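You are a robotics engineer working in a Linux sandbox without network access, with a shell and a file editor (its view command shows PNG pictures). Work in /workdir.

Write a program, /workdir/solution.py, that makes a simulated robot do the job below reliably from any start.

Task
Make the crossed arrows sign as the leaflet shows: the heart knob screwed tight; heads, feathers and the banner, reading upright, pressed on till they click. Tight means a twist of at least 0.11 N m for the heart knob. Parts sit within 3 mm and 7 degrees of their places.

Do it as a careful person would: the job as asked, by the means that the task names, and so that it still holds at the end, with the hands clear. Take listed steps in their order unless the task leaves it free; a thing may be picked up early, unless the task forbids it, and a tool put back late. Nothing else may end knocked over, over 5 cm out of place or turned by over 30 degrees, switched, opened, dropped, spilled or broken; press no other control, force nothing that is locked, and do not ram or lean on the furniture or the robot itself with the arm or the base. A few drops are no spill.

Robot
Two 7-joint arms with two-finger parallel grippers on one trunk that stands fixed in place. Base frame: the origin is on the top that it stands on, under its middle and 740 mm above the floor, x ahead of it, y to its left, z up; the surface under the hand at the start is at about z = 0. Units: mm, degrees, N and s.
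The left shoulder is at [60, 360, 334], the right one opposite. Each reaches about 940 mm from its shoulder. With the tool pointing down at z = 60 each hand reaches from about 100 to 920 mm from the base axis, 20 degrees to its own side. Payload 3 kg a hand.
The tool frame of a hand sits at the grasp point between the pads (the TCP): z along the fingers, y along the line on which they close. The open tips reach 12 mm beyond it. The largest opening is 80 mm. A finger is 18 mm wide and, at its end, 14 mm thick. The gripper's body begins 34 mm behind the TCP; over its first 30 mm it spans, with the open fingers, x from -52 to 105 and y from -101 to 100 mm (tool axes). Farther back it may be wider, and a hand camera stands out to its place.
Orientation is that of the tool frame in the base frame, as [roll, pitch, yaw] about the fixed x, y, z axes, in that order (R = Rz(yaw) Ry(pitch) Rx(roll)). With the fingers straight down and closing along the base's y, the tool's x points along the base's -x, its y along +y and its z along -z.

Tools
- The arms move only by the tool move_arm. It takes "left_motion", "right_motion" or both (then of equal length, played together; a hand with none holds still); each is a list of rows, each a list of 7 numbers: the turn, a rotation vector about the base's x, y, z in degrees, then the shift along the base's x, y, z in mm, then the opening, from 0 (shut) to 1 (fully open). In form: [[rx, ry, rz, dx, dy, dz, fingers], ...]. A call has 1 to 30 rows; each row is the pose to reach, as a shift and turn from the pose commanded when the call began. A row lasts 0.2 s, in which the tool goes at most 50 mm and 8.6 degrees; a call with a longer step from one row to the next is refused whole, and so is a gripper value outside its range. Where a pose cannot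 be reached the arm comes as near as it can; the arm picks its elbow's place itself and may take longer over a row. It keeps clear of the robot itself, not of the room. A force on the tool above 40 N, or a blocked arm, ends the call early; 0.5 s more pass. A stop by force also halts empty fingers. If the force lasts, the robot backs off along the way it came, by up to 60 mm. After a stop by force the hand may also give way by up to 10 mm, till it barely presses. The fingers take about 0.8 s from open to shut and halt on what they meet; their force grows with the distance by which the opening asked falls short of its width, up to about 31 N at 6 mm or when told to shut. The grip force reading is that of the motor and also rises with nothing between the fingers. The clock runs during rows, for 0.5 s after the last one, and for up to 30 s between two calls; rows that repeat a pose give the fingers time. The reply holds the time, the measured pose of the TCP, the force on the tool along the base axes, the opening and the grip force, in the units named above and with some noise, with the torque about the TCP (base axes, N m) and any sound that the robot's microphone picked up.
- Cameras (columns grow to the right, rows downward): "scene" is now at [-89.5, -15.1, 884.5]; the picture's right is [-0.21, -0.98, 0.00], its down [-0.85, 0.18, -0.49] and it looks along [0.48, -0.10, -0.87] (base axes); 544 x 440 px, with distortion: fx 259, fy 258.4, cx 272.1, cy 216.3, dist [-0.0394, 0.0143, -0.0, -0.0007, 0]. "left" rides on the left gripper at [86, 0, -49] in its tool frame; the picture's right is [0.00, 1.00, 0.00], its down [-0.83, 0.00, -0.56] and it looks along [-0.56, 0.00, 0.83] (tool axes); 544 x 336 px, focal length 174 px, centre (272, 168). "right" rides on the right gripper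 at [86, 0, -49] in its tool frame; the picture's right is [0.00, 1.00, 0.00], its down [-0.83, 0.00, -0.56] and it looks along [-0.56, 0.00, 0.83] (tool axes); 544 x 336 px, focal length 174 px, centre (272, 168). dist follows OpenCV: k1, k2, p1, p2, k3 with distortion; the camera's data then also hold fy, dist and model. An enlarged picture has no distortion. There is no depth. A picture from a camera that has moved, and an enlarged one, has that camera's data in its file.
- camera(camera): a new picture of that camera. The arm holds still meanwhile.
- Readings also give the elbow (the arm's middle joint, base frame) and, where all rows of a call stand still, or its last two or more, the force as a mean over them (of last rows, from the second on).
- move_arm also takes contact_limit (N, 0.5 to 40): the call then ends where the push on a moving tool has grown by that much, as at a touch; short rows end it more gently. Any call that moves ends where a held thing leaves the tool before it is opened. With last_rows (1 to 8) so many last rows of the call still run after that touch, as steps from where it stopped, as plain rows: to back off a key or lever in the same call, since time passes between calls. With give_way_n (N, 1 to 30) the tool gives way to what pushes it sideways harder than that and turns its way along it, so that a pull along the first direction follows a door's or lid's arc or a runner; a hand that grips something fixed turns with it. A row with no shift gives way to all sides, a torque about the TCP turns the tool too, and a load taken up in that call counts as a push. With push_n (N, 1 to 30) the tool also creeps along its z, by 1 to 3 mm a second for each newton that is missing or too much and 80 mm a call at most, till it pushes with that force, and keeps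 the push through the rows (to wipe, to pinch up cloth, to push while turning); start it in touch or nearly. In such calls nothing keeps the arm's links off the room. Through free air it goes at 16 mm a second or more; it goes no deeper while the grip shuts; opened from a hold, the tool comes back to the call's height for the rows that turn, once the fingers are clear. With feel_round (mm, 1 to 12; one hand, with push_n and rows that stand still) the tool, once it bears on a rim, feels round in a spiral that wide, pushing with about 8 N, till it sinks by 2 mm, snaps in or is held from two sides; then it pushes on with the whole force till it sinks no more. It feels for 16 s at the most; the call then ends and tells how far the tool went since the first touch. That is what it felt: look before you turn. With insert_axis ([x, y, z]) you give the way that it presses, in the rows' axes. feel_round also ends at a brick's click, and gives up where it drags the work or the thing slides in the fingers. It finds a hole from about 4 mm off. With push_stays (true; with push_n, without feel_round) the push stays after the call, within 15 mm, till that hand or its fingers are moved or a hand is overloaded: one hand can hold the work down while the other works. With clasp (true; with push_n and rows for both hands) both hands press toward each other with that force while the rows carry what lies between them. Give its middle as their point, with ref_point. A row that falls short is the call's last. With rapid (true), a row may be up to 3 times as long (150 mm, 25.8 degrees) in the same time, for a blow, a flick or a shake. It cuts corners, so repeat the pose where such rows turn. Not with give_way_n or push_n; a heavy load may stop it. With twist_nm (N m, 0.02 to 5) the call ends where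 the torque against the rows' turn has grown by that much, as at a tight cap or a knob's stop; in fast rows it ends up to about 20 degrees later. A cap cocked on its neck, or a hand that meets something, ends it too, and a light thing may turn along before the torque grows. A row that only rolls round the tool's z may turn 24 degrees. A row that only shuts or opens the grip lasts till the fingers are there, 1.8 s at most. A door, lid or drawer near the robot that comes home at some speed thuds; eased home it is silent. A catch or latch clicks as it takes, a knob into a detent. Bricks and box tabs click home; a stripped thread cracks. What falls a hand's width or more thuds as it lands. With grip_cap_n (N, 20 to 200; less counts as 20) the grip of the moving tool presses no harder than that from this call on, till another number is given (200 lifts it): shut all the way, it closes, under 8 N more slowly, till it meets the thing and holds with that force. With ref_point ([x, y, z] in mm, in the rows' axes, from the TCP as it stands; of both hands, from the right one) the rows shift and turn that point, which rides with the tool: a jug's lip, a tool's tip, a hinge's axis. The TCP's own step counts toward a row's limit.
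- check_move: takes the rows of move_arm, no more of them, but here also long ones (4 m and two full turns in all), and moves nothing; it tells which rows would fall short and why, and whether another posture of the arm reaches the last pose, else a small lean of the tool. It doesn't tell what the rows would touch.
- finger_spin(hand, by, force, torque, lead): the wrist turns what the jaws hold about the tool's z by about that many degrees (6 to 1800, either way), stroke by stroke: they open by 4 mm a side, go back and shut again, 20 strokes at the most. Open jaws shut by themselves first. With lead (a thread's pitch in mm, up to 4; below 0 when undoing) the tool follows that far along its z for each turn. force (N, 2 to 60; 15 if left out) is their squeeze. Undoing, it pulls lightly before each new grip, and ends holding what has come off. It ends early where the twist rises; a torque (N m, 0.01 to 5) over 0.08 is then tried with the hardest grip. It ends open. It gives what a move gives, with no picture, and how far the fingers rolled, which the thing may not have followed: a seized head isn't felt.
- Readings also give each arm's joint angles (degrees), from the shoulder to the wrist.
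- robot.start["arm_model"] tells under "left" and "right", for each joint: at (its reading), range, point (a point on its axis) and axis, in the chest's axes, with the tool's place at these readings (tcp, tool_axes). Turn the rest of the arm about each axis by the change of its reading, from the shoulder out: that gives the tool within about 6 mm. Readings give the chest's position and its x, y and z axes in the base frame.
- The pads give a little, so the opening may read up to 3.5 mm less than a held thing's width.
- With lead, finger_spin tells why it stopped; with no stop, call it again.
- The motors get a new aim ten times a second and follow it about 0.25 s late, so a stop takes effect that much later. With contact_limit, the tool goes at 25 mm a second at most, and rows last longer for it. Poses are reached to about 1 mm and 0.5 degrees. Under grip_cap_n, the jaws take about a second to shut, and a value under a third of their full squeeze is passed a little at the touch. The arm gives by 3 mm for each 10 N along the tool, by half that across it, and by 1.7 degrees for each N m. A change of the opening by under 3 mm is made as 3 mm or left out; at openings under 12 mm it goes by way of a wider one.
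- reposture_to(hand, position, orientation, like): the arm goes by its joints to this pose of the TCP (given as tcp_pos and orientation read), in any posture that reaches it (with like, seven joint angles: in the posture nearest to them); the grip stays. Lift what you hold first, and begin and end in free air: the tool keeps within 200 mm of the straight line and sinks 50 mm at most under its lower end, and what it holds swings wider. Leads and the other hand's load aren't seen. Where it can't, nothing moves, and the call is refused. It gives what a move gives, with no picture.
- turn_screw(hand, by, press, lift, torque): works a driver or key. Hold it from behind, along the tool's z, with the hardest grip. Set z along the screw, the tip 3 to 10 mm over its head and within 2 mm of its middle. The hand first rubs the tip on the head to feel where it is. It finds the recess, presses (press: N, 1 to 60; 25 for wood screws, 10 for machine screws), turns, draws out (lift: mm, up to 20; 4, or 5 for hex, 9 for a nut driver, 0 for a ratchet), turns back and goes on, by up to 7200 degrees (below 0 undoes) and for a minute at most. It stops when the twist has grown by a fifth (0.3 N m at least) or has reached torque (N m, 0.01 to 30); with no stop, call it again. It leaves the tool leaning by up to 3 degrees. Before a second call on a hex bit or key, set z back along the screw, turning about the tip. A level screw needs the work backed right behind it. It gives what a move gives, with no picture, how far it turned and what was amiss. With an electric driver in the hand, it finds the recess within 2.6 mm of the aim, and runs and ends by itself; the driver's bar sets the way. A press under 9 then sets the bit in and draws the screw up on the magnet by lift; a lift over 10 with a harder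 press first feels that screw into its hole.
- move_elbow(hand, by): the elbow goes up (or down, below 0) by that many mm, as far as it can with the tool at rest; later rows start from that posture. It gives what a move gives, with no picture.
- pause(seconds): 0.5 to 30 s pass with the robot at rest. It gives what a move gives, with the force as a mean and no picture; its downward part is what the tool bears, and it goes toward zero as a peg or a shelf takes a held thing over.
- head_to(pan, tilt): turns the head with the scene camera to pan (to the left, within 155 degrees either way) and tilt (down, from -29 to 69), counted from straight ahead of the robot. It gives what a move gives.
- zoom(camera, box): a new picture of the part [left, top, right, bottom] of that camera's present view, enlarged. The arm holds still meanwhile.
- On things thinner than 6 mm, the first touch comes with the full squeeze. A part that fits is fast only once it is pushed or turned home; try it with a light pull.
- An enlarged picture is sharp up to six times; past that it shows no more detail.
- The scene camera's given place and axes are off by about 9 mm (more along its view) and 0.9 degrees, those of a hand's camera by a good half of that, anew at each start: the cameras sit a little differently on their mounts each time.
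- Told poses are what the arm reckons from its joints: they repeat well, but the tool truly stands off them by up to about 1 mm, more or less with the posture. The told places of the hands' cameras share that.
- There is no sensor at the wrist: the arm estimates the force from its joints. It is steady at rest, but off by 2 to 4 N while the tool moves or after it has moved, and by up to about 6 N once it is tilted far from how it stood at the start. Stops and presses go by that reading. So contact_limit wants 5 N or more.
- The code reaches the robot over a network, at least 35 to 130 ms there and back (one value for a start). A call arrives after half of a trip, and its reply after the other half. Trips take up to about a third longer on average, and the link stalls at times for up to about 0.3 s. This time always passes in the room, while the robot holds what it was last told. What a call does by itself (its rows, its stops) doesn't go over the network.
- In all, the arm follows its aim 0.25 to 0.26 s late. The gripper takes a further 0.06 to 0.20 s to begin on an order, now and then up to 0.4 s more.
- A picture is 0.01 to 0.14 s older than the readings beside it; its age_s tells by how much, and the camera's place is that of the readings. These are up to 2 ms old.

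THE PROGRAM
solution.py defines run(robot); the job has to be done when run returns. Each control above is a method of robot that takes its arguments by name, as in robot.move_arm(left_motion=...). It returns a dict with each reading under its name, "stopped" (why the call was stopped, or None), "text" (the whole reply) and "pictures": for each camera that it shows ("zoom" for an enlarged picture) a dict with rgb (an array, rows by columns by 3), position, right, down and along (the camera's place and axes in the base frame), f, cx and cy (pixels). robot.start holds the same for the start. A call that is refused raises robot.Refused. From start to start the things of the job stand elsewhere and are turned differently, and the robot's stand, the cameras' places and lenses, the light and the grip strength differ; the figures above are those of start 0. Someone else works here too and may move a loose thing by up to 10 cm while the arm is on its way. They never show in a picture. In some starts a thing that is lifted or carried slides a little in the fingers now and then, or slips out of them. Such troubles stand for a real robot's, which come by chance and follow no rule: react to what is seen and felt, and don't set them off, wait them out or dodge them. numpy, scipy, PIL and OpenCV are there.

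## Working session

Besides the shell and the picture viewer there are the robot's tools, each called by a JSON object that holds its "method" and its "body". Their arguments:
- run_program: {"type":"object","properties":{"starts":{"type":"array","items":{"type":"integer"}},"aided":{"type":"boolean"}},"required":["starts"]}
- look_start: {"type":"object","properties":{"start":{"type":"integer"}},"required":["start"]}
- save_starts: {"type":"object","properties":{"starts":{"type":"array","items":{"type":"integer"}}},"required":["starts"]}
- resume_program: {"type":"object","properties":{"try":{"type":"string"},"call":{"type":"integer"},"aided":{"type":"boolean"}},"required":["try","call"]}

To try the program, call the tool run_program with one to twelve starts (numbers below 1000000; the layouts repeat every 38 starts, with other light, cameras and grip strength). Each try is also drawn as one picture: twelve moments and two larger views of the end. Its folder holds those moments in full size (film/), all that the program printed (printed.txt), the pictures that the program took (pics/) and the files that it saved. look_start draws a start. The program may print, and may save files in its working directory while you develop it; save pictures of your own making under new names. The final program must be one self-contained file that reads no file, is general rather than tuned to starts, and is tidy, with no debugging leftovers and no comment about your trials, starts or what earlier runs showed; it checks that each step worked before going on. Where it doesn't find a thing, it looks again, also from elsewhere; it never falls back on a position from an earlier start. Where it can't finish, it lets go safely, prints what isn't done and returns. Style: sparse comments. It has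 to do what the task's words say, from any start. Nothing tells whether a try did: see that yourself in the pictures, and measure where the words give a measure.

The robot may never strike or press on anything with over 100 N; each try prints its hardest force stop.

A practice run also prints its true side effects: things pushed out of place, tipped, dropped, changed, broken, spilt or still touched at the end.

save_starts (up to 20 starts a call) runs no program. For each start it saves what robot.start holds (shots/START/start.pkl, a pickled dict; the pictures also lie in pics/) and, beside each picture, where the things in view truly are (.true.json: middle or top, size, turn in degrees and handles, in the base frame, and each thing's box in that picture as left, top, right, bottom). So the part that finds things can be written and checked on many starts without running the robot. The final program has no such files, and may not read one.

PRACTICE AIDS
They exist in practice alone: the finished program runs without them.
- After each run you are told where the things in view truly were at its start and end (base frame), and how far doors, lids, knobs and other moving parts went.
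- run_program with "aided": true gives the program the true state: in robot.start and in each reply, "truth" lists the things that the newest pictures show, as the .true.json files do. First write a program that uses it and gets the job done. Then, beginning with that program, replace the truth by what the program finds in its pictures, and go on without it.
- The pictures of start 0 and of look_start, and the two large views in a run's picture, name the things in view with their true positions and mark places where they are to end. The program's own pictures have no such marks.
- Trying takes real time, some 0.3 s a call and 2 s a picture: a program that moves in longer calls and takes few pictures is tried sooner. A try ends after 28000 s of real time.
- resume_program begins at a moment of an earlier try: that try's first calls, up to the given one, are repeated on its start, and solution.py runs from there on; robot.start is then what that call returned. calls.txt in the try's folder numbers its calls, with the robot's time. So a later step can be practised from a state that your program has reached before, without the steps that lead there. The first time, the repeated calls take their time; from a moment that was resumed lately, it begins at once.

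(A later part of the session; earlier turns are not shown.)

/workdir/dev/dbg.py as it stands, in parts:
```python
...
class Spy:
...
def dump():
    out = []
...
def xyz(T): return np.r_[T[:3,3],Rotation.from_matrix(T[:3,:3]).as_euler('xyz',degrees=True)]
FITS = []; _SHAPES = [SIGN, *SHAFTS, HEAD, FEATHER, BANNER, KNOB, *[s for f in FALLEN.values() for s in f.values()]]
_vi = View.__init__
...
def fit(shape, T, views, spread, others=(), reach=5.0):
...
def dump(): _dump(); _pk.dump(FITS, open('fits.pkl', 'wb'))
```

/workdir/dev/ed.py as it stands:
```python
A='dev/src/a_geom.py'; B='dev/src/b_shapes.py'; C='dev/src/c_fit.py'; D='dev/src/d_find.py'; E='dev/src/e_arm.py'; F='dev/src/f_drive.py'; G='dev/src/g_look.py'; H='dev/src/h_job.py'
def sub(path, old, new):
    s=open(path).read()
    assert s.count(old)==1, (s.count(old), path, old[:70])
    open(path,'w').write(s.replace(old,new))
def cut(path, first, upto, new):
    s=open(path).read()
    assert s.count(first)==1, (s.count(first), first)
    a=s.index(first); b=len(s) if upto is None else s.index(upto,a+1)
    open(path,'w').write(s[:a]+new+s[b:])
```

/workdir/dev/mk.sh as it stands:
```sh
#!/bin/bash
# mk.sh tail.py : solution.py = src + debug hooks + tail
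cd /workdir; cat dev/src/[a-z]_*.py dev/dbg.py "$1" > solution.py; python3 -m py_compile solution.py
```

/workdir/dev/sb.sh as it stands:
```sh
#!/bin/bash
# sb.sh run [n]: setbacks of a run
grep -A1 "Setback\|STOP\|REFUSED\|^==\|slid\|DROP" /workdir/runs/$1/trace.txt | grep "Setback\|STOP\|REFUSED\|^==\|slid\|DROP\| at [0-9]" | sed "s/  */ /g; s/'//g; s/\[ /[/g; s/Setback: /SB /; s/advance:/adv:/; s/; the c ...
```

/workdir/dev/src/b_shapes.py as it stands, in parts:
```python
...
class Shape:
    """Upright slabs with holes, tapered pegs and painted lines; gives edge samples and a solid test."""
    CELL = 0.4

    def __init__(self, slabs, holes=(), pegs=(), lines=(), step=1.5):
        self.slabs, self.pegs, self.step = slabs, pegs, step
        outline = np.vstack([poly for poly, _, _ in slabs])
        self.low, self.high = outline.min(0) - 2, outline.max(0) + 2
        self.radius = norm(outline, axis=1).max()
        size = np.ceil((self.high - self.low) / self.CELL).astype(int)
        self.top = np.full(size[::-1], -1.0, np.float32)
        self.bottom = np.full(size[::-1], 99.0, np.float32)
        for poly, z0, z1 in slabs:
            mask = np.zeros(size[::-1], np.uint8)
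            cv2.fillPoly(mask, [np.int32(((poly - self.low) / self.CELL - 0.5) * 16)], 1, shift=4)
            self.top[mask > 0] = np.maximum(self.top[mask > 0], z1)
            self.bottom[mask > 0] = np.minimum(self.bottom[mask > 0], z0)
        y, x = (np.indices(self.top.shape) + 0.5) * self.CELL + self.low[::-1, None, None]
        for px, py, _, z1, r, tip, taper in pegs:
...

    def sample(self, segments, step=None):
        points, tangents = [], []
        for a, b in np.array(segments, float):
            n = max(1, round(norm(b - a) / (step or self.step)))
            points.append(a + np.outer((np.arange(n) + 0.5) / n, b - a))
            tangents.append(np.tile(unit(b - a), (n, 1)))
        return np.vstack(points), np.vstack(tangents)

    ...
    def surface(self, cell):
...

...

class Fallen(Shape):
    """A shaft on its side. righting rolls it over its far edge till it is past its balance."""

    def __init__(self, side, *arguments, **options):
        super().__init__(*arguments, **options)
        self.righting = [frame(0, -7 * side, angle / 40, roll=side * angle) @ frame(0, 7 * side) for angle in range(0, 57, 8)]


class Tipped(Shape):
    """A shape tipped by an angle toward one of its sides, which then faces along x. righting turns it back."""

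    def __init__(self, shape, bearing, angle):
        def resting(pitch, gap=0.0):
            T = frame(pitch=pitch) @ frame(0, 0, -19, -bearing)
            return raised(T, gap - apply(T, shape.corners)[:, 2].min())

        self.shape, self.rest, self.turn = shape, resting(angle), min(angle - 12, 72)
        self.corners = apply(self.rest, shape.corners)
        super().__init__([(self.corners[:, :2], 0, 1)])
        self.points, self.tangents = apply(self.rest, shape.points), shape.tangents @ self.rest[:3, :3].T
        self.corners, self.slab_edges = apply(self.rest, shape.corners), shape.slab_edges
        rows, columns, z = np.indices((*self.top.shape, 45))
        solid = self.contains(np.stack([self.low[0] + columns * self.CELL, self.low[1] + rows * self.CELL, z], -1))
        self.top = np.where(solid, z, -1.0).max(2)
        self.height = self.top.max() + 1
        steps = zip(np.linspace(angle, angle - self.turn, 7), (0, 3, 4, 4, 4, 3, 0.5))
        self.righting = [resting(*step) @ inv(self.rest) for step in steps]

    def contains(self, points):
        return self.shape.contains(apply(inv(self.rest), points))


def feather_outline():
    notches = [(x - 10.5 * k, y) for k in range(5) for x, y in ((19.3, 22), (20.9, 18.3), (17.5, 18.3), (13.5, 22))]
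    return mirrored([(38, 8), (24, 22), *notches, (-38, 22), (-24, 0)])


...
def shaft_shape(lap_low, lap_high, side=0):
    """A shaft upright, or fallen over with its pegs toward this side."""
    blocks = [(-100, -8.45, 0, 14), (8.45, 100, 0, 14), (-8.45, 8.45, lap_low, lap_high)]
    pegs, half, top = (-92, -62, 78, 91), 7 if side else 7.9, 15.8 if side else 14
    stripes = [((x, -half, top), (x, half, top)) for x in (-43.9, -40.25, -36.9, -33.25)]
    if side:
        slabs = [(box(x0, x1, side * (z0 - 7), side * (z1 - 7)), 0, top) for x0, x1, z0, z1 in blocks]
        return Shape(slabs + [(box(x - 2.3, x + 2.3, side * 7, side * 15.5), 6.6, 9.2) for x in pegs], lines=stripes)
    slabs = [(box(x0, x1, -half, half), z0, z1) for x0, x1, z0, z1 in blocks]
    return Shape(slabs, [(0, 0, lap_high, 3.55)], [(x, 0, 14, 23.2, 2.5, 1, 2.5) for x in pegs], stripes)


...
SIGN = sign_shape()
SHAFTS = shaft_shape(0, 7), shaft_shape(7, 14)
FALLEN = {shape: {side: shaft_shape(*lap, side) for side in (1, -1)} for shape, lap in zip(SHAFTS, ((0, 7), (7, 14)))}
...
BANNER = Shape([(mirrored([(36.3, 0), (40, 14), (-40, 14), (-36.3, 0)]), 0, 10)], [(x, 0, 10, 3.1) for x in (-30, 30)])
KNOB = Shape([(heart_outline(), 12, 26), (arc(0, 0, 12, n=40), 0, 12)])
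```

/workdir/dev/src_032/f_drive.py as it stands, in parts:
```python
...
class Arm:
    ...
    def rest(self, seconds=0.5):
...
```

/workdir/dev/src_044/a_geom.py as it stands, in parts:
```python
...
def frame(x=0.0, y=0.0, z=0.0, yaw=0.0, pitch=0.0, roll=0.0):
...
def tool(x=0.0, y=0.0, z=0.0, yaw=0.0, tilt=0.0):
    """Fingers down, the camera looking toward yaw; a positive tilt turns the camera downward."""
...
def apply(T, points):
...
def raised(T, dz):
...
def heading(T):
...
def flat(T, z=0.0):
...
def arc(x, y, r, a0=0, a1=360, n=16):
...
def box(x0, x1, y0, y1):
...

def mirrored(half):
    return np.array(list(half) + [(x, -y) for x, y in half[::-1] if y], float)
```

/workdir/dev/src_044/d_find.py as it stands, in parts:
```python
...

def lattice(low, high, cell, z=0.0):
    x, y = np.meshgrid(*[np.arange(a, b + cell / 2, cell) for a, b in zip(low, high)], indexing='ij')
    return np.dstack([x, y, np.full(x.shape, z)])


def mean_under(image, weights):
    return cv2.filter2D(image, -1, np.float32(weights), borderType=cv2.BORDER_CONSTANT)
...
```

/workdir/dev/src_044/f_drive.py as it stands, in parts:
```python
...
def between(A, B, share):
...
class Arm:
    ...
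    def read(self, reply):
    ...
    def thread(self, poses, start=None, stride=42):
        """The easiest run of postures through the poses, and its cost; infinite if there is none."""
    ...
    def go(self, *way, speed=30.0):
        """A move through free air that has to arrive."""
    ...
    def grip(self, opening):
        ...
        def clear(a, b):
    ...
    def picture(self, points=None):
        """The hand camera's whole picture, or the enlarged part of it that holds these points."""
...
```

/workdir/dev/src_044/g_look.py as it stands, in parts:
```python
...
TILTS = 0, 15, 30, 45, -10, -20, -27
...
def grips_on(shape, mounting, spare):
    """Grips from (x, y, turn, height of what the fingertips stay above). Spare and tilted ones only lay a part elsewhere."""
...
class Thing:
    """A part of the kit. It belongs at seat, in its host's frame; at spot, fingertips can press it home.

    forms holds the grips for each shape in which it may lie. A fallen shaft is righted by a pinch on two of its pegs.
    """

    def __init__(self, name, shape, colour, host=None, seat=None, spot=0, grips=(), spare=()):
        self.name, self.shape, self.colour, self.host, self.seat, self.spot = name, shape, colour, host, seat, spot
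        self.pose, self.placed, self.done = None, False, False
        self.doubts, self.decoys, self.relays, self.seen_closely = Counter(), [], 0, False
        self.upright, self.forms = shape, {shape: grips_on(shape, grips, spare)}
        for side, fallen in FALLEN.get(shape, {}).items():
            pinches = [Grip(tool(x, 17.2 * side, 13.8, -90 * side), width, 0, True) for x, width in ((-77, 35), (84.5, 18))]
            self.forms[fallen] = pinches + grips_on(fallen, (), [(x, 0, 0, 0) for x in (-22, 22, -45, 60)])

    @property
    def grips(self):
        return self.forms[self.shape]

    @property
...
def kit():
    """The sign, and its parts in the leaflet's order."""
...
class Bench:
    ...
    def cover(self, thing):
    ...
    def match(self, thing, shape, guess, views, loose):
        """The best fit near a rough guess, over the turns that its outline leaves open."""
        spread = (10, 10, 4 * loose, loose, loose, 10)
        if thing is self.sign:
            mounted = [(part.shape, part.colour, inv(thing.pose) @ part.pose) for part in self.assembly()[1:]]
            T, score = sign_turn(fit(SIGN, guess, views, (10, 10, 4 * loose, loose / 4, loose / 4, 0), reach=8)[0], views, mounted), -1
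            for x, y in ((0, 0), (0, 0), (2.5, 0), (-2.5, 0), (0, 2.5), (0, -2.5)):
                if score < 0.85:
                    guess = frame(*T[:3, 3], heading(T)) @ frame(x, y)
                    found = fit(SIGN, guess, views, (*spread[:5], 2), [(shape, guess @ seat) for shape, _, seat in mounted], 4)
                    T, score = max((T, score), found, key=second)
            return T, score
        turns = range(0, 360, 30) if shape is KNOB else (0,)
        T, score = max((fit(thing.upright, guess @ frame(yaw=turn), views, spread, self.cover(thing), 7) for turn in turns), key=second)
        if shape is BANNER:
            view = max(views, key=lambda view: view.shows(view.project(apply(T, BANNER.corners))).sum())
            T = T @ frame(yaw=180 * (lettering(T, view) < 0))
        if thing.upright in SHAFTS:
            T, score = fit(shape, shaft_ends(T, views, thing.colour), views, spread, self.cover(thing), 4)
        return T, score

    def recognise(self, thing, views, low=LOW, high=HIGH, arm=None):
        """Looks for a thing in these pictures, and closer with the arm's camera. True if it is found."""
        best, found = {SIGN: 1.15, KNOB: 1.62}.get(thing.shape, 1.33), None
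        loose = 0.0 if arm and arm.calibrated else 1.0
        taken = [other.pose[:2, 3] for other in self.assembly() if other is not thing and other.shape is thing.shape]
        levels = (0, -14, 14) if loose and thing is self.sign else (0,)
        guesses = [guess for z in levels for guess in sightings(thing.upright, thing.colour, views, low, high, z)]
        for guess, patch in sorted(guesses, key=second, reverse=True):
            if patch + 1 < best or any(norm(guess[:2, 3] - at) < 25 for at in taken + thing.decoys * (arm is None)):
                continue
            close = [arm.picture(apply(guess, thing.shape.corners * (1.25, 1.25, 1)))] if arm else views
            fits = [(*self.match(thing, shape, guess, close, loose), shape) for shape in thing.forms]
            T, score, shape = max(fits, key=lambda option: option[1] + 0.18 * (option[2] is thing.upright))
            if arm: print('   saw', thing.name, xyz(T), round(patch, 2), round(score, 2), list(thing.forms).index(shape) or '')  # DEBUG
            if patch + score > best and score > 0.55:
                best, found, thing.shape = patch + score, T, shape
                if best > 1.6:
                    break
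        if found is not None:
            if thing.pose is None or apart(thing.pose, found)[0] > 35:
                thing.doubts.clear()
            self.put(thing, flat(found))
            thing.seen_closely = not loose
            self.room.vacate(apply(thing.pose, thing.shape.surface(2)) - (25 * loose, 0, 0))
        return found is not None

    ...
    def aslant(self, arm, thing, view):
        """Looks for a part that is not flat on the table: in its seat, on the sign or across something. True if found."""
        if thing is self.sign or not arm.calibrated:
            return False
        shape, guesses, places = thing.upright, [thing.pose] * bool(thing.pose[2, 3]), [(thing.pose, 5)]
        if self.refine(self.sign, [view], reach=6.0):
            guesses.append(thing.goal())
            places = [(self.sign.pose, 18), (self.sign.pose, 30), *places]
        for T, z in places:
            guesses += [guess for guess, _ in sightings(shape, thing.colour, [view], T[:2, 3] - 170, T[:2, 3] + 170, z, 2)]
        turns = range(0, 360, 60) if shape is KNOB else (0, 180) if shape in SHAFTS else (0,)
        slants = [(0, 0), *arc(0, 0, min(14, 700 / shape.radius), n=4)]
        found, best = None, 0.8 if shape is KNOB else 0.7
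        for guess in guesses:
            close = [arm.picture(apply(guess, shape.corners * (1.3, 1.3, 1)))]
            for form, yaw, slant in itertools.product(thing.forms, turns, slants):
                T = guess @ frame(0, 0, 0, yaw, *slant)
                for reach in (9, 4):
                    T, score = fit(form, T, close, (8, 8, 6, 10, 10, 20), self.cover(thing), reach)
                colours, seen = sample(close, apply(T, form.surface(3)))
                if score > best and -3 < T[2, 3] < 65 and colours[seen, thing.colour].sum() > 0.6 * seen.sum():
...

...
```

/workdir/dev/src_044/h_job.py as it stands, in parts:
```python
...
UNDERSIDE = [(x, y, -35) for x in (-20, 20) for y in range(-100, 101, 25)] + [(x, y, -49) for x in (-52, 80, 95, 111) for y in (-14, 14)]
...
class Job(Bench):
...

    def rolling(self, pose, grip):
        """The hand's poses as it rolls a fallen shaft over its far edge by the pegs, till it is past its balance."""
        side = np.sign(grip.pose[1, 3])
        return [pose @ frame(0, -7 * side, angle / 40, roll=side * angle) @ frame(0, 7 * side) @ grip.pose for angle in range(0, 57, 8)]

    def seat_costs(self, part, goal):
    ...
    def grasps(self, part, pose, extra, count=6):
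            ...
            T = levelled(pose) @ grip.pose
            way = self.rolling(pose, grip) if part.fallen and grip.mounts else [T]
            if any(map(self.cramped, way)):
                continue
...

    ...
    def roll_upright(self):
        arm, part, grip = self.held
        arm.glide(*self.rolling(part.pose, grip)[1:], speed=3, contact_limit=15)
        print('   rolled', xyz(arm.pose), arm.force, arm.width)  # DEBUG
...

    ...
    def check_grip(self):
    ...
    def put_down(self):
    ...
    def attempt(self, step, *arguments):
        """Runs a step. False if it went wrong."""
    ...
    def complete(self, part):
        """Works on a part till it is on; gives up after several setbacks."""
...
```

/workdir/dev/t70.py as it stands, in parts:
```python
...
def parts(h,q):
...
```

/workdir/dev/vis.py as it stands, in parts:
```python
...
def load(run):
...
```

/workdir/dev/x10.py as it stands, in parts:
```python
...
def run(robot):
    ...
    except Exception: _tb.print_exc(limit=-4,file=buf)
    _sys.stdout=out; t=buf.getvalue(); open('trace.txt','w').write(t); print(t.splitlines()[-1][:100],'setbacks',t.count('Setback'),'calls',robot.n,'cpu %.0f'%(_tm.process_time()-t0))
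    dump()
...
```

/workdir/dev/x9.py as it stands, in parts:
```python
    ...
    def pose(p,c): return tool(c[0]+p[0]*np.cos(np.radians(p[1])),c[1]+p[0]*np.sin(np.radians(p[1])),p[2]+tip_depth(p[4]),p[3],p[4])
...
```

```bash
cd /workdir; python3 - <<'P'
exec(open('dev/ed.py').read())
cut(B,"class Fallen(Shape):","def feather_outline():",'''class Tipped(Shape):
    """The knob tipped over toward one of its sides, which then faces along x."""
    pegs, proof = (), 0.85

    def __init__(self, shape, bearing, angle):
        def resting(pitch, gap=0.0):
            T = frame(pitch=pitch) @ frame(0, 0, -19, -bearing)
            return raised(T, gap - apply(T, shape.corners)[:, 2].min())

        self.shape, self.rest = shape, resting(angle)
        self.corners, self.points = apply(self.rest, shape.corners), apply(self.rest, shape.points)
        self.tangents, self.slab_edges = shape.tangents @ self.rest[:3, :3].T, shape.slab_edges
        self.bound(self.corners[:, :2])
        columns = lattice(self.low, self.high, self.CELL)[:, :, None] + np.outer(np.arange(47), (0, 0, 1))
        self.top = np.where(self.contains(columns), columns[..., 2], -1).max(2).T
        self.height = self.top.max() + 1
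        steps = zip(np.linspace(angle, max(12, angle - 72), 7), (0, 3, 4, 4, 4, 3, 0.5))
        self.righting = [resting(*step) @ inv(self.rest) for step in steps]

    def contains(self, points):
        return self.shape.contains(apply(inv(self.rest), points))


''')
sub(B,'''    """Upright slabs with holes, tapered pegs and painted lines; gives edge samples and a solid test."""
    CELL = 0.4

    def __init__(self, slabs, holes=(), pegs=(), lines=(), step=1.5):
        self.slabs, self.pegs, self.step = slabs, pegs, step
        outline = np.vstack([poly for poly, _, _ in slabs])
        self.low, self.high = outline.min(0) - 2, outline.max(0) + 2
        self.radius = norm(outline, axis=1).max()
''','''    """Upright slabs with holes, tapered pegs and painted lines; gives edge samples and a solid test.

    proof is the least fit that counts as a find. righting holds the moves that take a fallen shape past its balance.
    """
    CELL, proof = 0.4, 0.55

    def __init__(self, slabs, holes=(), pegs=(), lines=(), step=1.5, righting=()):
        self.slabs, self.pegs, self.step, self.righting = slabs, pegs, step, righting
        self.bound(np.vstack([poly for poly, _, _ in slabs]))
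''')
sub(B,'''    def sample(self, segments, step=None):''','''    def bound(self, outline):
        self.low, self.high, self.radius = outline.min(0) - 2, outline.max(0) + 2, norm(outline, axis=1).max()

    def sample(self, segments, step=None):''')
sub(B,'''        return Shape(slabs + [(box(x - 2.3, x + 2.3, side * 7, side * 15.5), 6.6, 9.2) for x in pegs], lines=stripes)
''','''        slabs += [(box(x - 2.3, x + 2.3, side * 7, side * 15.5), 6.6, 9.2) for x in pegs]
        rolls = [frame(0, -7 * side, angle / 40, roll=side * angle) @ frame(0, 7 * side) for angle in range(0, 57, 8)]
        return Shape(slabs, lines=stripes, righting=rolls)
''')
sub(B,'''(arc(0, 0, 12, n=40), 0, 12)])
''','''(arc(0, 0, 12, n=40), 0, 12)])
TIPPED = [Tipped(KNOB, *way) for way in ((-44, 90), (224, 90), (90, 90), (-44, 69), (224, 69), (90, 54), (-44, 180))]
''')
sub(D,'''def lattice(low, high, cell, z=0.0):
    x, y = np.meshgrid(*[np.arange(a, b + cell / 2, cell) for a, b in zip(low, high)], indexing='ij')
    return np.dstack([x, y, np.full(x.shape, z)])


''','')
sub(A,'''def mirrored(half):''','''def lattice(low, high, cell, z=0.0):
    x, y = np.meshgrid(*[np.arange(a, b + cell / 2, cell) for a, b in zip(low, high)], indexing='ij')
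    return np.dstack([x, y, np.full(x.shape, z)])


def mirrored(half):''')
sub(G,'''    forms holds the grips for each shape in which it may lie. A fallen shaft is righted by a pinch on two of its pegs.
''','''    forms holds the grips for each shape in which it may lie. On a fallen one, the mounting grips serve to right it:
    a shaft by a pinch on two of its pegs, the knob by a tilt of the hand.
''')
sub(G,'''[(x, 0, 0, 0) for x in (-22, 22, -45, 60)])
''','''[(x, 0, 0, 0) for x in (-22, 22, -45, 60)])
        for tipped in TIPPED if shape is KNOB else ():
            lifting = grips_on(tipped, (), [(0, 0, 0, 0), (0, 0, 90, 0)])
            tilting = [grip for grip in lifting[:2 * len(TILTS)] if -0.46 < (tipped.righting[-1] @ grip.pose)[2, 0] < 0.71]
            self.forms[tipped] = lifting + [grip._replace(mounts=True) for grip in tilting]
''')
sub(G,'''        turns = range(0, 360, 30) if shape is KNOB else (0,)
        T, score = max((fit(thing.upright, guess @ frame(yaw=turn), views, spread, self.cover(thing), 7) for turn in turns), key=second)
''','''        rough, turns = (shape, range(0, 360, 30)) if thing.upright is KNOB else (thing.upright, (0,))
        T, score = max((fit(rough, guess @ frame(yaw=turn), views, spread, self.cover(thing), 7) for turn in turns), key=second)
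''')
sub(G,'''    def recognise(self, thing, views, low=LOW, high=HIGH, arm=None):''','''    def identify(self, thing, guess, views, loose):
        """The pose, the score and the form that fit best near a rough guess. The upright form is favoured."""
        best = *self.match(thing, thing.upright, guess, views, loose), thing.upright
        bar = best[1] + 0.18
        for form in list(thing.forms)[1:] if thing.pose is not None else ():
            if bar < 0.99:
                T, score = self.match(thing, form, guess, views, loose)
                if score > max(bar, form.proof):
                    best, bar = (T, score, form), score
        return best

    def recognise(self, thing, views, low=LOW, high=HIGH, arm=None):''')
sub(G,"{SIGN: 1.15, KNOB: 1.62}.get(thing.shape, 1.33)","{SIGN: 1.15, KNOB: 1.62}.get(thing.upright, 1.33)")
sub(G,'''            fits = [(*self.match(thing, shape, guess, close, loose), shape) for shape in thing.forms]
            T, score, shape = max(fits, key=lambda option: option[1] + 0.18 * (option[2] is thing.upright))
''','''            T, score, shape = self.identify(thing, guess, close, loose)
''')
sub(G,"if patch + score > best and score > 0.55:","if patch + score > best and score > shape.proof:")
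sub(G,"apply(guess, thing.shape.corners * (1.25, 1.25, 1))","apply(guess, thing.extent * (1.25, 1.25, 1))")
sub(G,'''            self.forms[tipped] = lifting + [grip._replace(mounts=True) for grip in tilting]
''','''            self.forms[tipped] = lifting + [grip._replace(mounts=True) for grip in tilting]
        self.extent = np.vstack([form.corners for form in self.forms])
''')
sub(H,'''        """The hand's poses as it rolls a fallen shaft over its far edge by the pegs, till it is past its balance."""
        side = np.sign(grip.pose[1, 3])
        return [pose @ frame(0, -7 * side, angle / 40, roll=side * angle) @ frame(0, 7 * side) @ grip.pose for angle in range(0, 57, 8)]
''','''        """The hand's poses as it rights a fallen part."""
        return [pose @ move @ grip.pose for move in part.shape.righting]
''')
sub(H,"def rolling(self, pose, grip):","def rolling(self, part, pose, grip):")
sub(H,"way = self.rolling(pose, grip) if","way = self.rolling(part, pose, grip) if")
sub(H,"            way = self.rolling(pose, grip)\n","            way = self.rolling(part, pose, grip)\n")
sub(H,"self.rolling(part.pose, grip)[1:]","self.rolling(part, part.pose, grip)[1:]")
sub('dev/dbg.py',"*[s for f in FALLEN.values() for s in f.values()]]","*[s for f in FALLEN.values() for s in f.values()], *TIPPED]")
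P
cat > dev/t91.py <<'P'
from vis import *
import time
t=time.time(); s,parts=kit(); k=parts[2]; print(time.time()-t)
for f,G in k.forms.items():
    if f is KNOB: continue
    print(round(f.height,1),f.low,f.high)
    for g in G:
        if g.mounts:
            W=[m@g.pose for m in f.righting]
            tips=[apply(w,[(x,0,12) for x in (-9,9)])[:,2].min() for w in W]
            under=[apply(w,UNDERSIDE)[:,2].min() for w in W]
            print('   ',g.tilt,round(g.width,1),g.pose[:3,3],'end tilt',np.degrees(np.arcsin(W[-1][2,0])).round(),'tips',np.round(tips,1),'under',np.round(min(under)))
    print('    spare widths',{round(g.width,1) for g in G if not g.mounts})
for run in ('043_start29','043_start11'):
    L=load(run); print(run,len(L)); last=None
    for i,(n,kw,r) in enumerate(L):
        if isinstance(r,dict):
            for t in r.get('truth',[]):
                if t['name']=='heart knob':
                    c=(tuple(np.round(t['centre'])),t.get('yaw'),t.get('tilt'))
                    if c!=last: print(i,n,c); last=c
P
cd dev; python3 t91.py
```

```text
1.8366570472717285
44.0 [-21.   -19.32] [ 9.  28.8]
    45 43.6 [ 0.    5.1  16.85] end tilt -27.0 tips [ 2.   6.   8.4 11.7 13.8 11.6  7.5] under 15.0
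    -27 43.6 [ 0.    5.1  16.78] end tilt 45.0 tips [ 2.   6.9 10.3 11.7 11.8 10.5  7.4] under 10.0
    spare widths {np.float64(26.0), np.float64(43.6)}
44.0 [-21.  -28.8] [ 9.   19.32]
    45 44.0 [ 0.   -4.5  16.85] end tilt -27.0 tips [ 2.   6.   8.4 11.7 13.8 11.6  7.5] under 15.0
    -27 44.0 [-0.   -4.5  16.78] end tilt 45.0 tips [ 2.   6.9 10.3 11.7 11.8 10.5  7.4] under 10.0
    spare widths {np.float64(26.0), np.float64(44.0)}
45.0 [-21.   -26.99] [ 9.   26.99]
    45 49.6 [ 0.    0.1  16.85] end tilt -27.0 tips [ 2.   6.   7.8  8.5 11.   9.5  6.3] under 14.0
    -27 49.6 [ 0.    0.1  16.78] end tilt 45.0 tips [2.  6.9 9.7 8.4 9.  8.4 6.2] under 10.0
    spare widths {np.float64(49.6), np.float64(26.0)}
46.0 [-24.04 -19.32] [14.53 28.8 ]
    30 43.6 [ 0.    5.1  16.89] end tilt -27.0 tips [ 2.   7.4 10.7 12.9 12.4 10.1  6.1] under 14.0
    45 43.6 [ 0.    5.1  16.85] end tilt -12.0 tips [ 2.   6.7  9.5 11.1 12.5 11.8  7.3] under 15.0
    -20 43.6 [ 0.    5.1  16.35] end tilt 37.0 tips [ 2.   7.8 11.6 11.5 10.9  9.1  5.6] under 24.0
    -27 43.6 [ 0.    5.1  16.78] end tilt 30.0 tips [ 2.   7.5 11.  12.8 11.9  9.8  6. ] under 10.0
    spare widths {np.float64(33.6), np.float64(43.6)}
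46.0 [-24.04 -28.8 ] [14.53 19.32]
    30 44.0 [ 0.   -4.5  16.89] end tilt -27.0 tips [ 2.   7.4 10.7 12.9 12.4 10.1  6.1] under 14.0
    45 44.0 [ 0.   -4.5  16.85] end tilt -12.0 tips [ 2.   6.7  9.5 11.1 12.5 11.8  7.3] under 15.0
    -20 44.0 [-0.   -4.5  16.35] end tilt 37.0 tips [ 2.   7.8 11.6 11.5 10.9  9.1  5.6] under 24.0
    -27 44.0 [-0.   -4.5  16.78] end tilt 30.0 tips [ 2.   7.5 11.  12.8 11.9  9.8  6. ] under 10.0
    spare widths {np.float64(33.6), np.float64(44.0)}
44.0 [-24.42 -26.99] [19.92 26.99]
    15 49.6 [ 0.    0.1  15.92] end tilt -27.0 tips [2.  6.6 9.2 8.9 8.1 6.4 3. ] under 11.0
    30 49.6 [ 0.    0.1  16.89] end tilt -12.0 tips [ 2.   6.1  8.3  9.4 10.4  8.8  4.9] under 33.0
    45 49.6 [ 0.    0.1  16.85] end tilt 3.0 tips [2.  5.6 7.3 8.  8.6 8.1 6. ] under 15.0
    0 49.6 [ 0.   0.1 14. ] end tilt 42.0 tips [2.  4.8 5.7 5.5 5.3 4.2 1.4] under 18.0
    -10 49.6 [ 0.    0.1  15.38] end tilt 32.0 tips [2.  6.7 8.2 7.7 7.2 5.6 2.5] under 31.0
    -20 49.6 [ 0.    0.1  16.35] end tilt 22.0 tips [ 2.   6.4  8.9 10.   9.1  7.2  3.6] under 24.0
    -27 49.6 [ 0.    0.1  16.78] end tilt 15.0 tips [ 2.   6.2  8.5  9.7 10.5  8.3  4.5] under 10.0
    spare widths {np.float64(49.6), np.float64(39.2)}
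26.0 [-18.73 -19.32] [28.89 28.8 ]
    45 43.6 [ 0.    5.1  16.85] end tilt -27.0 tips [ 2.   8.  11.8 14.2 15.3 12.   6.8] under 15.0
    -27 43.6 [ 0.    5.1  16.78] end tilt 45.0 tips [ 2.   9.  13.7 14.1 13.2 10.9  6.7] under 10.0
    spare widths {np.float64(43.6)}
043_start29 1247
0 start ((np.float64(300.0), np.float64(-417.0), np.float64(13.0)), -103.0, 0)
443 move_arm ((np.float64(300.0), np.float64(-417.0), np.float64(14.0)), -103.0, 0)
445 move_arm ((np.float64(285.0), np.float64(-391.0), np.float64(16.0)), -157.0, 84)
446 check_move ((np.float64(285.0), np.float64(-390.0), np.float64(16.0)), -161.0, 87)
447 move_arm ((np.float64(285.0), np.float64(-389.0), np.float64(16.0)), -163.0, 90)
455 move_arm ((np.float64(268.0), np.float64(-403.0), np.float64(16.0)), -159.0, 90)
457 move_arm ((np.float64(268.0), np.float64(-403.0), np.float64(16.0)), -160.0, 90)
043_start11 651
13 camera ((np.float64(117.0), np.float64(-681.0), np.float64(13.0)), -101.0, 0)
369 move_arm ((np.float64(117.0), np.float64(-681.0), np.float64(13.0)), -100.0, 0)
371 move_arm ((np.float64(117.0), np.float64(-680.0), np.float64(80.0)), -100.0, 0)
372 reposture_to ((np.float64(285.0), np.float64(-588.0), np.float64(79.0)), -74.0, 0)
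373 reposture_to ((np.float64(371.0), np.float64(-420.0), np.float64(79.0)), -48.0, 0)
374 move_arm ((np.float64(378.0), np.float64(-435.0), np.float64(35.0)), -18.0, 56)
423 move_arm ((np.float64(387.0), np.float64(-441.0), np.float64(33.0)), 26.0, 88)
425 move_arm ((np.float64(386.0), np.float64(-441.0), np.float64(33.0)), 24.0, 86)
426 move_arm ((np.float64(387.0), np.float64(-442.0), np.float64(33.0)), 28.0, 90)
```

```bash
cd /workdir; python3 - <<'P'
exec(open('dev/ed.py').read())
cut(G,"        turns = range(0, 360, 60) if shape is KNOB else (0, 180)","        if found is not None:\n            thing.pose = flat(found) if",'''        turns = range(0, 360, 40) if shape is KNOB else (0, 180) if shape in SHAFTS else (0,)
        slants = [(0, 0), *arc(0, 0, min(18, 800 / shape.radius), n=4)]
        found, best = None, 0.8 if shape is KNOB else 0.7

        def coloured(form, T, views):
            colours, seen = sample(views, apply(T, form.surface(3)))
            return colours[seen, thing.colour].sum() / max(1, seen.sum())

        for guess in (guess for guess in guesses if best < 0.92 and coloured(shape, guess, [view]) > 0.2):
            close = [arm.picture(apply(guess, thing.extent * (1.3, 1.3, 1)))]
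            for slant, form, yaw in itertools.product(slants, thing.forms, turns):
                T = guess @ frame(0, 0, 0, yaw, *slant)
                for reach in (9, 4):
                    T, score = fit(form, T, close, (8, 8, 6, 10, 10, 20), self.cover(thing), reach)
                if score > max(best, form.proof) and -3 < T[2, 3] < 65 and coloured(form, T, close) > 0.6:
                    found, best, thing.shape = T, score, form
                if best > 0.96 and shape is KNOB:
                    break
            print('   aslant', thing.name, found is not None and xyz(inv(self.sign.pose) @ found), round(best, 2), list(thing.forms).index(thing.shape))  # DEBUG
''')
sub(G,"min(18, 800 / shape.radius)","min(14, 700 / shape.radius)")
P
cat > dev/x15.py <<'P'


import sys as _sys, io as _io
_run = run
def run(robot):
    robot=Spy(robot); out=_sys.stdout; buf=_io.StringIO(); _sys.stdout=buf; t0=_tm.process_time()
    try: _run(robot)
    except Exception: _tb.print_exc(limit=-4,file=buf)
    _sys.stdout=out; t=buf.getvalue(); open('trace.txt','w').write(t); print(t.splitlines()[-1][:100],'setbacks',t.count('Setback'),'calls',robot.n,'cpu %.0f'%(_tm.process_time()-t0))
    dump()
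_rng = np.random.default_rng(); _count = [0]
class _Stop(BaseException): pass
def truth(self):
    t = self.robot.truth.get('heart knob'); return t and (np.round(t['centre']), t.get('yaw'), t.get('tilt'))
def attach(self):
    arm, part, grip = self.held
    _count[0] += 1
    if _count[0] > 5:
        self.put_down(); part.done = True; return
    for _ in range(30):
        tilt = _rng.choice([-27, 45, 45, 38, 60]); z = _rng.uniform(45, 80)
        T = tool(*arm.pose[:2, 3], z, heading(arm.pose) + 180, tilt)
        if arm.thread([between(arm.aim, T, s) for s in (.3, .6, 1)], arm.joints, 30)[1]: break
    arm.go(T); arm.grip(70); arm.grip(0); self.robot.pause(seconds=1); arm.picture()
    print('DROP', tilt, round(z), truth(self))
    self.sign.doubts.clear()
    self.check_grip()
Job.attach = attach
_roll = Job.roll_upright
def roll(self):
    f = list(self.held[1].forms).index(self.held[1].shape); t = self.held[2].tilt; arm = self.held[0]
    _roll(self); arm.picture(); print('RIGHTED form', f, 'tilt', t, truth(self))
Job.roll_upright = roll
def work(self):
    self.attempt(self.survey, [self.sign, *self.parts])
    for _ in range(2): self.complete(self.knob)
    for p in self.parts: p.done = self.knob.done
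Job.work = work
P
dev/mk.sh dev/x15.py; cat dev/sb.sh dev/tr.sh
```

```text
#!/bin/bash
# sb.sh run [n]: setbacks of a run
grep -A1 "Setback\|STOP\|REFUSED\|^==\|slid\|DROP" /workdir/runs/$1/trace.txt | grep "Setback\|STOP\|REFUSED\|^==\|slid\|DROP\| at [0-9]" | sed "s/  */ /g; s/'//g; s/\[ /[/g; s/Setback: /SB /; s/advance:/adv:/; s/; the commanded pose is now the measured one//; s/(the readings are from after the stop)//; s/it found no way there; nothing moved//; s/reposture_to/repo/" | awk '/^ at /{printf "%s",$0; next}{printf "\n%s",$0}' | cut -c1-210 | uniq -c | sed 's/^ *1 //; s/^ *//' | head -${2:-30}; echo
#!/bin/bash
# tr.sh run from-pattern [n] [drop-pattern]: compact trace
sed -n "/$2/,\$p" /workdir/runs/$1/trace.txt | grep -v "TEXT\|${4:-ZZZ}" | sed "s/  */ /g; s/\[ /[/g; s/'//g; s/attempt:[0-9]*, //; s/advance:/adv:/" | cut -c1-170 | uniq -c | sed 's/^ *1 //; s/^ *//' | head -${3:-40}
```

{"method": "run_program", "body": {"starts": [33,11,29,5], "aided": true}}

```text
start 33: the program ran to its end; ended at 2523 s after 1212 calls; force stops 0; side effects: ca knob on the floor; picture: runs/045_start33/film.png
truly, at the start (base frame, mm): round sign middle [338.0, -236.0, 21.0], turned -88.0 degrees; white arrow shaft middle [112.0, -36.0, 12.0], turned -70.0 degrees; brown arrow shaft middle [274.0, -423.0, 12.0], turned -12.0 degrees; white arrow head middle [297.0, -564.0, 5.0], turned -7.0 degrees; white arrow feather middle [392.0, -48.0, 5.0], turned 79.0 degrees; brown arrow head middle [235.0, -38.0, 5.0], turned 120.0 degrees; word banner middle [412.0, -525.0, 5.0], turned 100.0 degrees; leaflet middle [582.0, -265.0, 133.0], turned -90.0 degrees
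truly, at the end (base frame, mm): round sign middle [338.0, -236.0, 21.0], turned -88.0 degrees; white arrow shaft middle [112.0, -36.0, 12.0], turned -70.0 degrees; brown arrow shaft middle [274.0, -423.0, 12.0], turned -12.0 degrees; white arrow head middle [297.0, -564.0, 5.0], turned -7.0 degrees; white arrow feather middle [392.0, -48.0, 5.0], turned 79.0 degrees; brown arrow head middle [235.0, -38.0, 5.0], turned 120.0 degrees; brown arrow feather middle [173.0, -620.0, 5.0], turned 10.0 degrees; word banner middle [411.0, -525.0, 5.0], turned 101.0 degrees; leaflet middle [582.0, 505.0, 133.0], turned -90.0 degrees; quilt frame middle [308.0, 505.0, 18.0], turned -90.0 degrees; white square block middle [378.0, 327.0, 9.0], turned -176.0 degrees; teal wide slant block middle [233.0, 327.0, 9.0], turned -176.0 degrees; pink long wedge block middle [378.0, 256.0, 9.0], turned 4.0 degrees
truly, parts that move: light switch rocker turns from -7 (shut) to 7 (open) degrees: 7 at the start, 7 to 7 on the way, 7 at the end
Not done: white shaft, brown shaft, heart knob, white head, brown head, white feather, brown feather setbacks 24 calls 1212 cpu 863

start 11: the program ran to its end; ended at 721 s after 436 calls; force stops 0; side effects: none; picture: runs/045_start11/film.png
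truly, at the start (base frame, mm): round sign middle [339.0, -441.0, 21.0], turned -87.0 degrees; white arrow shaft middle [438.0, -181.0, 12.0], turned -95.0 degrees; brown arrow shaft middle [281.0, -634.0, 12.0], turned 24.0 degrees; white arrow head middle [420.0, -745.0, 5.0], turned 146.0 degrees; white arrow feather middle [100.0, -176.0, 5.0], turned -175.0 degrees; brown arrow head middle [278.0, -123.0, 5.0], turned -45.0 degrees; brown arrow feather middle [521.0, -767.0, 5.0], turned -167.0 degrees; word banner middle [475.0, -646.0, 5.0], turned 64.0 degrees; leaflet middle [607.0, -287.0, 133.0], turned -87.0 degrees; red short wedge block middle [422.0, 33.0, 9.0], turned -3.0 degrees; pink long wedge block middle [428.0, 106.0, 9.0], turned 4.0 degrees; white square block middle [428.0, 177.0, 9.0], turned -176.0 degrees; pink slim slant block middle [283.0, 31.0, 9.0], turned 4.0 degrees; red square block middle [283.0, 104.0, 9.0], turned -178.0 degrees
truly, at the end (base frame, mm): round sign middle [339.0, -441.0, 21.0], turned -87.0 degrees; white arrow shaft middle [438.0, -181.0, 12.0], turned -95.0 degrees; brown arrow shaft middle [281.0, -634.0, 12.0], turned 24.0 degrees; white arrow head middle [420.0, -745.0, 5.0], turned 146.0 degrees; white arrow feather middle [100.0, -176.0, 5.0], turned -175.0 degrees; brown arrow head middle [278.0, -123.0, 5.0], turned -45.0 degrees; brown arrow feather middle [521.0, -767.0, 5.0], turned -167.0 degrees; heart knob middle [122.0, -640.0, 13.0], turned 98.0 degrees; word banner middle [475.0, -646.0, 5.0], turned 64.0 degrees; quilt frame middle [358.0, 355.0, 18.0], turned -90.0 degrees; pink long wedge block middle [428.0, 531.0, 9.0], turned 177.0 degrees; leaflet middle [632.0, 355.0, 133.0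], turned -90.0 degrees; pink slim slant block middle [428.0, 606.0, 9.0], turned 177.0 degrees; red short wedge block middle [276.0, 604.0, 9.0], turned -178.0 degrees
truly, parts that move: light switch rocker turns from -7 (shut) to 7 (open) degrees: 7 at the start, 7 to 7 on the way, 7 at the end
The sign is finished. setbacks 6 calls 436 cpu 286

start 29: the program ran to its end; ended at 655 s after 378 calls; force stops 0; side effects: none; picture: runs/045_start29/film.png
truly, at the start (base frame, mm): round sign middle [340.0, -8.0, 21.0], turned 173.0 degrees; white arrow shaft middle [310.0, 164.0, 12.0], turned -180.0 degrees; brown arrow shaft middle [182.0, -258.0, 12.0], turned -74.0 degrees; white arrow head middle [478.0, -312.0, 5.0], turned 63.0 degrees; white arrow feather middle [401.0, 274.0, 5.0], turned -150.0 degrees; brown arrow head middle [292.0, 282.0, 5.0], turned 25.0 degrees; brown arrow feather middle [449.0, -197.0, 5.0], turned 174.0 degrees; heart knob middle [300.0, -417.0, 13.0], turned -103.0 degrees; word banner middle [278.0, -279.0, 5.0], turned 125.0 degrees; leaflet middle [625.0, -36.0, 133.0], turned -90.0 degrees; light switch rocker middle [734.0, -450.0, 453.0], turned to 7.0 degrees (shut -7.0, open 7.0)
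truly, at the end (base frame, mm): round sign middle [340.0, -8.0, 21.0], turned 173.0 degrees; white arrow shaft middle [310.0, 164.0, 12.0], turned -180.0 degrees; brown arrow shaft middle [182.0, -258.0, 12.0], turned -74.0 degrees; white arrow head middle [478.0, -312.0, 5.0], turned 63.0 degrees; white arrow feather middle [401.0, 274.0, 5.0], turned -150.0 degrees; brown arrow head middle [292.0, 282.0, 5.0], turned 25.0 degrees; brown arrow feather middle [449.0, -197.0, 5.0], turned 174.0 degrees; heart knob middle [401.0, -360.0, 13.0], turned 46.0 degrees; word banner middle [276.0, -271.0, 5.0], turned 129.0 degrees; red short wedge block middle [422.0, 433.0, 9.0], turned -3.0 degrees; pink long wedge block middle [428.0, 506.0, 9.0], turned 4.0 degrees; pink slim slant block middle [283.0, 431.0, 9.0], turned 4.0 degrees; red square block middle [283.0, 504.0, 9.0], turned -178.0 degrees; white square block middle [428.0, 577.0, 9.0], turned -176.0 degrees; teal wide slant block middle [283.0, 577.0, 9.0], turned -176.0 degrees
truly, parts that move: light switch rocker turns from -7 (shut) to 7 (open) degrees: 7 at the start, 7 to 7 on the way, 7 at the end
The sign is finished. setbacks 7 calls 378 cpu 228

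start 5: the program ran to its end; ended at 1675 s after 930 calls; force stops 0; side effects: none; picture: runs/045_start5/film.png
truly, at the start (base frame, mm): round sign middle [368.0, 0.0, 21.0], turned 3.0 degrees; white arrow shaft middle [371.0, 170.0, 12.0], turned 10.0 degrees; brown arrow shaft middle [292.0, -179.0, 12.0], turned -180.0 degrees; white arrow head middle [307.0, -269.0, 5.0], turned 148.0 degrees; white arrow feather middle [331.0, 318.0, 5.0], turned 61.0 degrees; brown arrow head middle [187.0, 212.0, 5.0], turned 133.0 degrees; brown arrow feather middle [407.0, -280.0, 5.0], turned -154.0 degrees; heart knob middle [234.0, -401.0, 13.0], turned 19.0 degrees; word banner middle [535.0, -397.0, 5.0], turned 6.0 degrees; leaflet middle [627.0, 49.0, 133.0], turned -91.0 degrees
truly, at the end (base frame, mm): round sign middle [368.0, 0.0, 21.0], turned 3.0 degrees; white arrow shaft middle [371.0, 170.0, 12.0], turned 10.0 degrees; brown arrow shaft middle [292.0, -179.0, 12.0], turned -180.0 degrees; white arrow head middle [307.0, -269.0, 5.0], turned 148.0 degrees; white arrow feather middle [330.0, 320.0, 5.0], turned 59.0 degrees; brown arrow head middle [187.0, 212.0, 5.0], turned 133.0 degrees; brown arrow feather middle [407.0, -280.0, 5.0], turned -154.0 degrees; heart knob middle [439.0, 319.0, 13.0], turned -61.0 degrees; word banner middle [535.0, -397.0, 5.0], turned 6.0 degrees; red short wedge block middle [422.0, 433.0, 9.0], turned -3.0 degrees; pink long wedge block middle [428.0, 506.0, 9.0], turned 4.0 degrees; pink slim slant block middle [283.0, 431.0, 9.0], turned 4.0 degrees; red square block middle [283.0, 504.0, 9.0], turned -178.0 degrees; white square block middle [428.0, 577.0, 9.0], turned -176.0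 degrees; teal wide slant block middle [283.0, 577.0, 9.0], turned -176.0 degrees
truly, parts that move: light switch rocker turns from -7 (shut) to 7 (open) degrees: 7 at the start, 7 to 7 on the way, 7 at the end
The sign is finished. setbacks 19 calls 930 cpu 616
```

```bash
cd /workdir; for s in 33 11 29 5; do echo "== $s"; grep "DROP\|RIGHTED\|Setback\|slid " runs/045_start$s/trace.txt | sed 's/array//; s/  */ /g' | cut -c1-130 | uniq -c | head -45; done
```

```text
== 33
      1 Setback: the right arm found no way.
      1 DROP -27 71 (([ 360., -641., 15.]), -117.0, 69)
      1 Setback: the heart knob is not held as it should be.
      1 Setback: the heart knob no longer lies as it did.
      1 RIGHTED form 4 tilt -20 (([ 362., -641., 13.]), -134.0, 0)
      1 DROP 45 71 (([ 374., -536., 13.]), 106.0, 180)
      1 Setback: the heart knob is not held as it should be.
      3 Setback: something is in the way beside the heart knob.
      1  slid heart knob [ 374.1 -565.7 0. 0. 0. -30.3] [-0.9 1.6 1.5]
      1 RIGHTED form 7 tilt -27 (([ 383., -648., 15.]), 78.0, 69)
      1 RIGHTED form 4 tilt -20 (([ 385., -649., 13.]), 51.0, 0)
      1 DROP -27 78 (([ 387., -663., 13.]), 44.0, 0)
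      1 Setback: the heart knob is not held as it should be.
      1 DROP 60 73 (([ 375., -308., -721.]), 74.0, 54)
      1 Setback: the heart knob is not held as it should be.
     15 Setback: the heart knob is nowhere to be seen.
== 11
      1 DROP 45 79 (([ 54., -761., 13.]), 47.0, 180)
      1 Setback: the heart knob is not held as it should be.
      1 RIGHTED form 7 tilt 45 (([ 55., -746., 15.]), -21.0, 69)
      1 RIGHTED form 4 tilt 45 (([ 55., -749., 13.]), -47.0, 0)
      1 DROP 45 73 (([ 76., -705., 22.]), -41.0, 90)
      1 Setback: the heart knob is not held as it should be.
      1 RIGHTED form 3 tilt -27 (([ 74., -713., 13.]), -40.0, 0)
      1 Setback: the heart knob no longer lies as it did.
      1 DROP 45 69 (([ 57., -729., 13.]), 177.0, 180)
      1 Setback: the heart knob is not held as it should be.
      1 RIGHTED form 7 tilt -27 (([ 46., -740., 15.]), 111.0, 69)
      1 RIGHTED form 4 tilt -20 (([ 47., -738., 13.]), 85.0, 0)
      1 DROP -27 47 (([ 19., -744., 19.]), 87.0, 54)
      1 Setback: the heart knob is not held as it should be.
      1 RIGHTED form 6 tilt 0 (([ 26., -740., 13.]), 85.0, 0)
      1 DROP 45 47 (([ 85., -687., 13.]), -171.0, 180)
      1 Setback: the heart knob is not held as it should be.
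      1 RIGHTED form 7 tilt -27 (([ 76., -700., 15.]), 122.0, 69)
      1 RIGHTED form 4 tilt -20 (([ 77., -698., 13.]), 98.0, 0)
== 29
      1 Setback: the heart knob no longer lies as it did.
      1 DROP 45 77 (([ 302., -320., 19.]), 169.0, 150)
      1 Setback: the heart knob is not held as it should be.
      1 Setback: the heart knob no longer lies as it did.
      1 DROP 45 49 (([ 308., -330., 17.]), -154.0, 163)
      1 Setback: the heart knob is not held as it should be.
      1 DROP -27 56 (([ 279., -324., 18.]), 117.0, 156)
      1 Setback: the heart knob is not held as it should be.
      1 RIGHTED form 7 tilt 45 (([ 344., -331., 15.]), 91.0, 69)
      1 RIGHTED form 4 tilt 45 (([ 349., -330., 13.]), 66.0, 0)
      1 DROP -27 62 (([ 355., -345., 13.]), 61.0, 0)
      1 Setback: the heart knob is not held as it should be.
      1 DROP -27 60 (([ 343., -348., 19.]), 47.0, 54)
      1 Setback: the heart knob is not held as it should be.
      1 RIGHTED form 6 tilt 0 (([ 347., -349., 13.]), 46.0, 0)
== 5
      1 Setback: the left hand did not arrive (stopped in row 5 (left hand): the held thing left the tool; the commanded pose is now the m
      1 Setback: the left arm found no way.
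      5 Setback: something is in the way beside the heart knob.
      1  slid heart knob [325.5 224.7 0. 0. 0. 175.1] [-2. -1.2 0.4]
      2 Setback: something is in the way beside the heart knob.
      1  slid heart knob [309.4 205. 0. 0. 0. 170.7] [-0.9 0.4 0.1]
      2 Setback: something is in the way beside the heart knob.
      1 Setback: the heart knob is out of reach.
      1 Setback: something is in the way beside the heart knob.
      1 RIGHTED form 2 tilt 45 (([479., 315., 13.]), -134.0, 0)
      1 DROP -27 46 (([491., 315., 13.]), -136.0, 0)
      1 Setback: the heart knob is not held as it should be.
      1 DROP -27 54 (([476., 315., 13.]), -129.0, 0)
      1 Setback: the heart knob is not held as it should be.
      1 DROP -27 67 (([450., 306., 13.]), -128.0, 0)
      1 Setback: the heart knob is not held as it should be.
      1 DROP -27 51 (([435., 304., 13.]), -124.0, 0)
      1 Setback: the heart knob is not held as it should be.
      1 DROP -27 50 (([421., 302., 13.]), -118.0, 0)
      1 Setback: the heart knob is not held as it should be.
      1 Setback: the left arm was stopped (stopped (left hand): the held thing left the tool; the commanded pose is now the measured one).
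      1 RIGHTED form 7 tilt -27 (([530., 384., 15.]), -34.0, 69)
      1 RIGHTED form 4 tilt -20 (([529., 383., 13.]), -61.0, 0)
```

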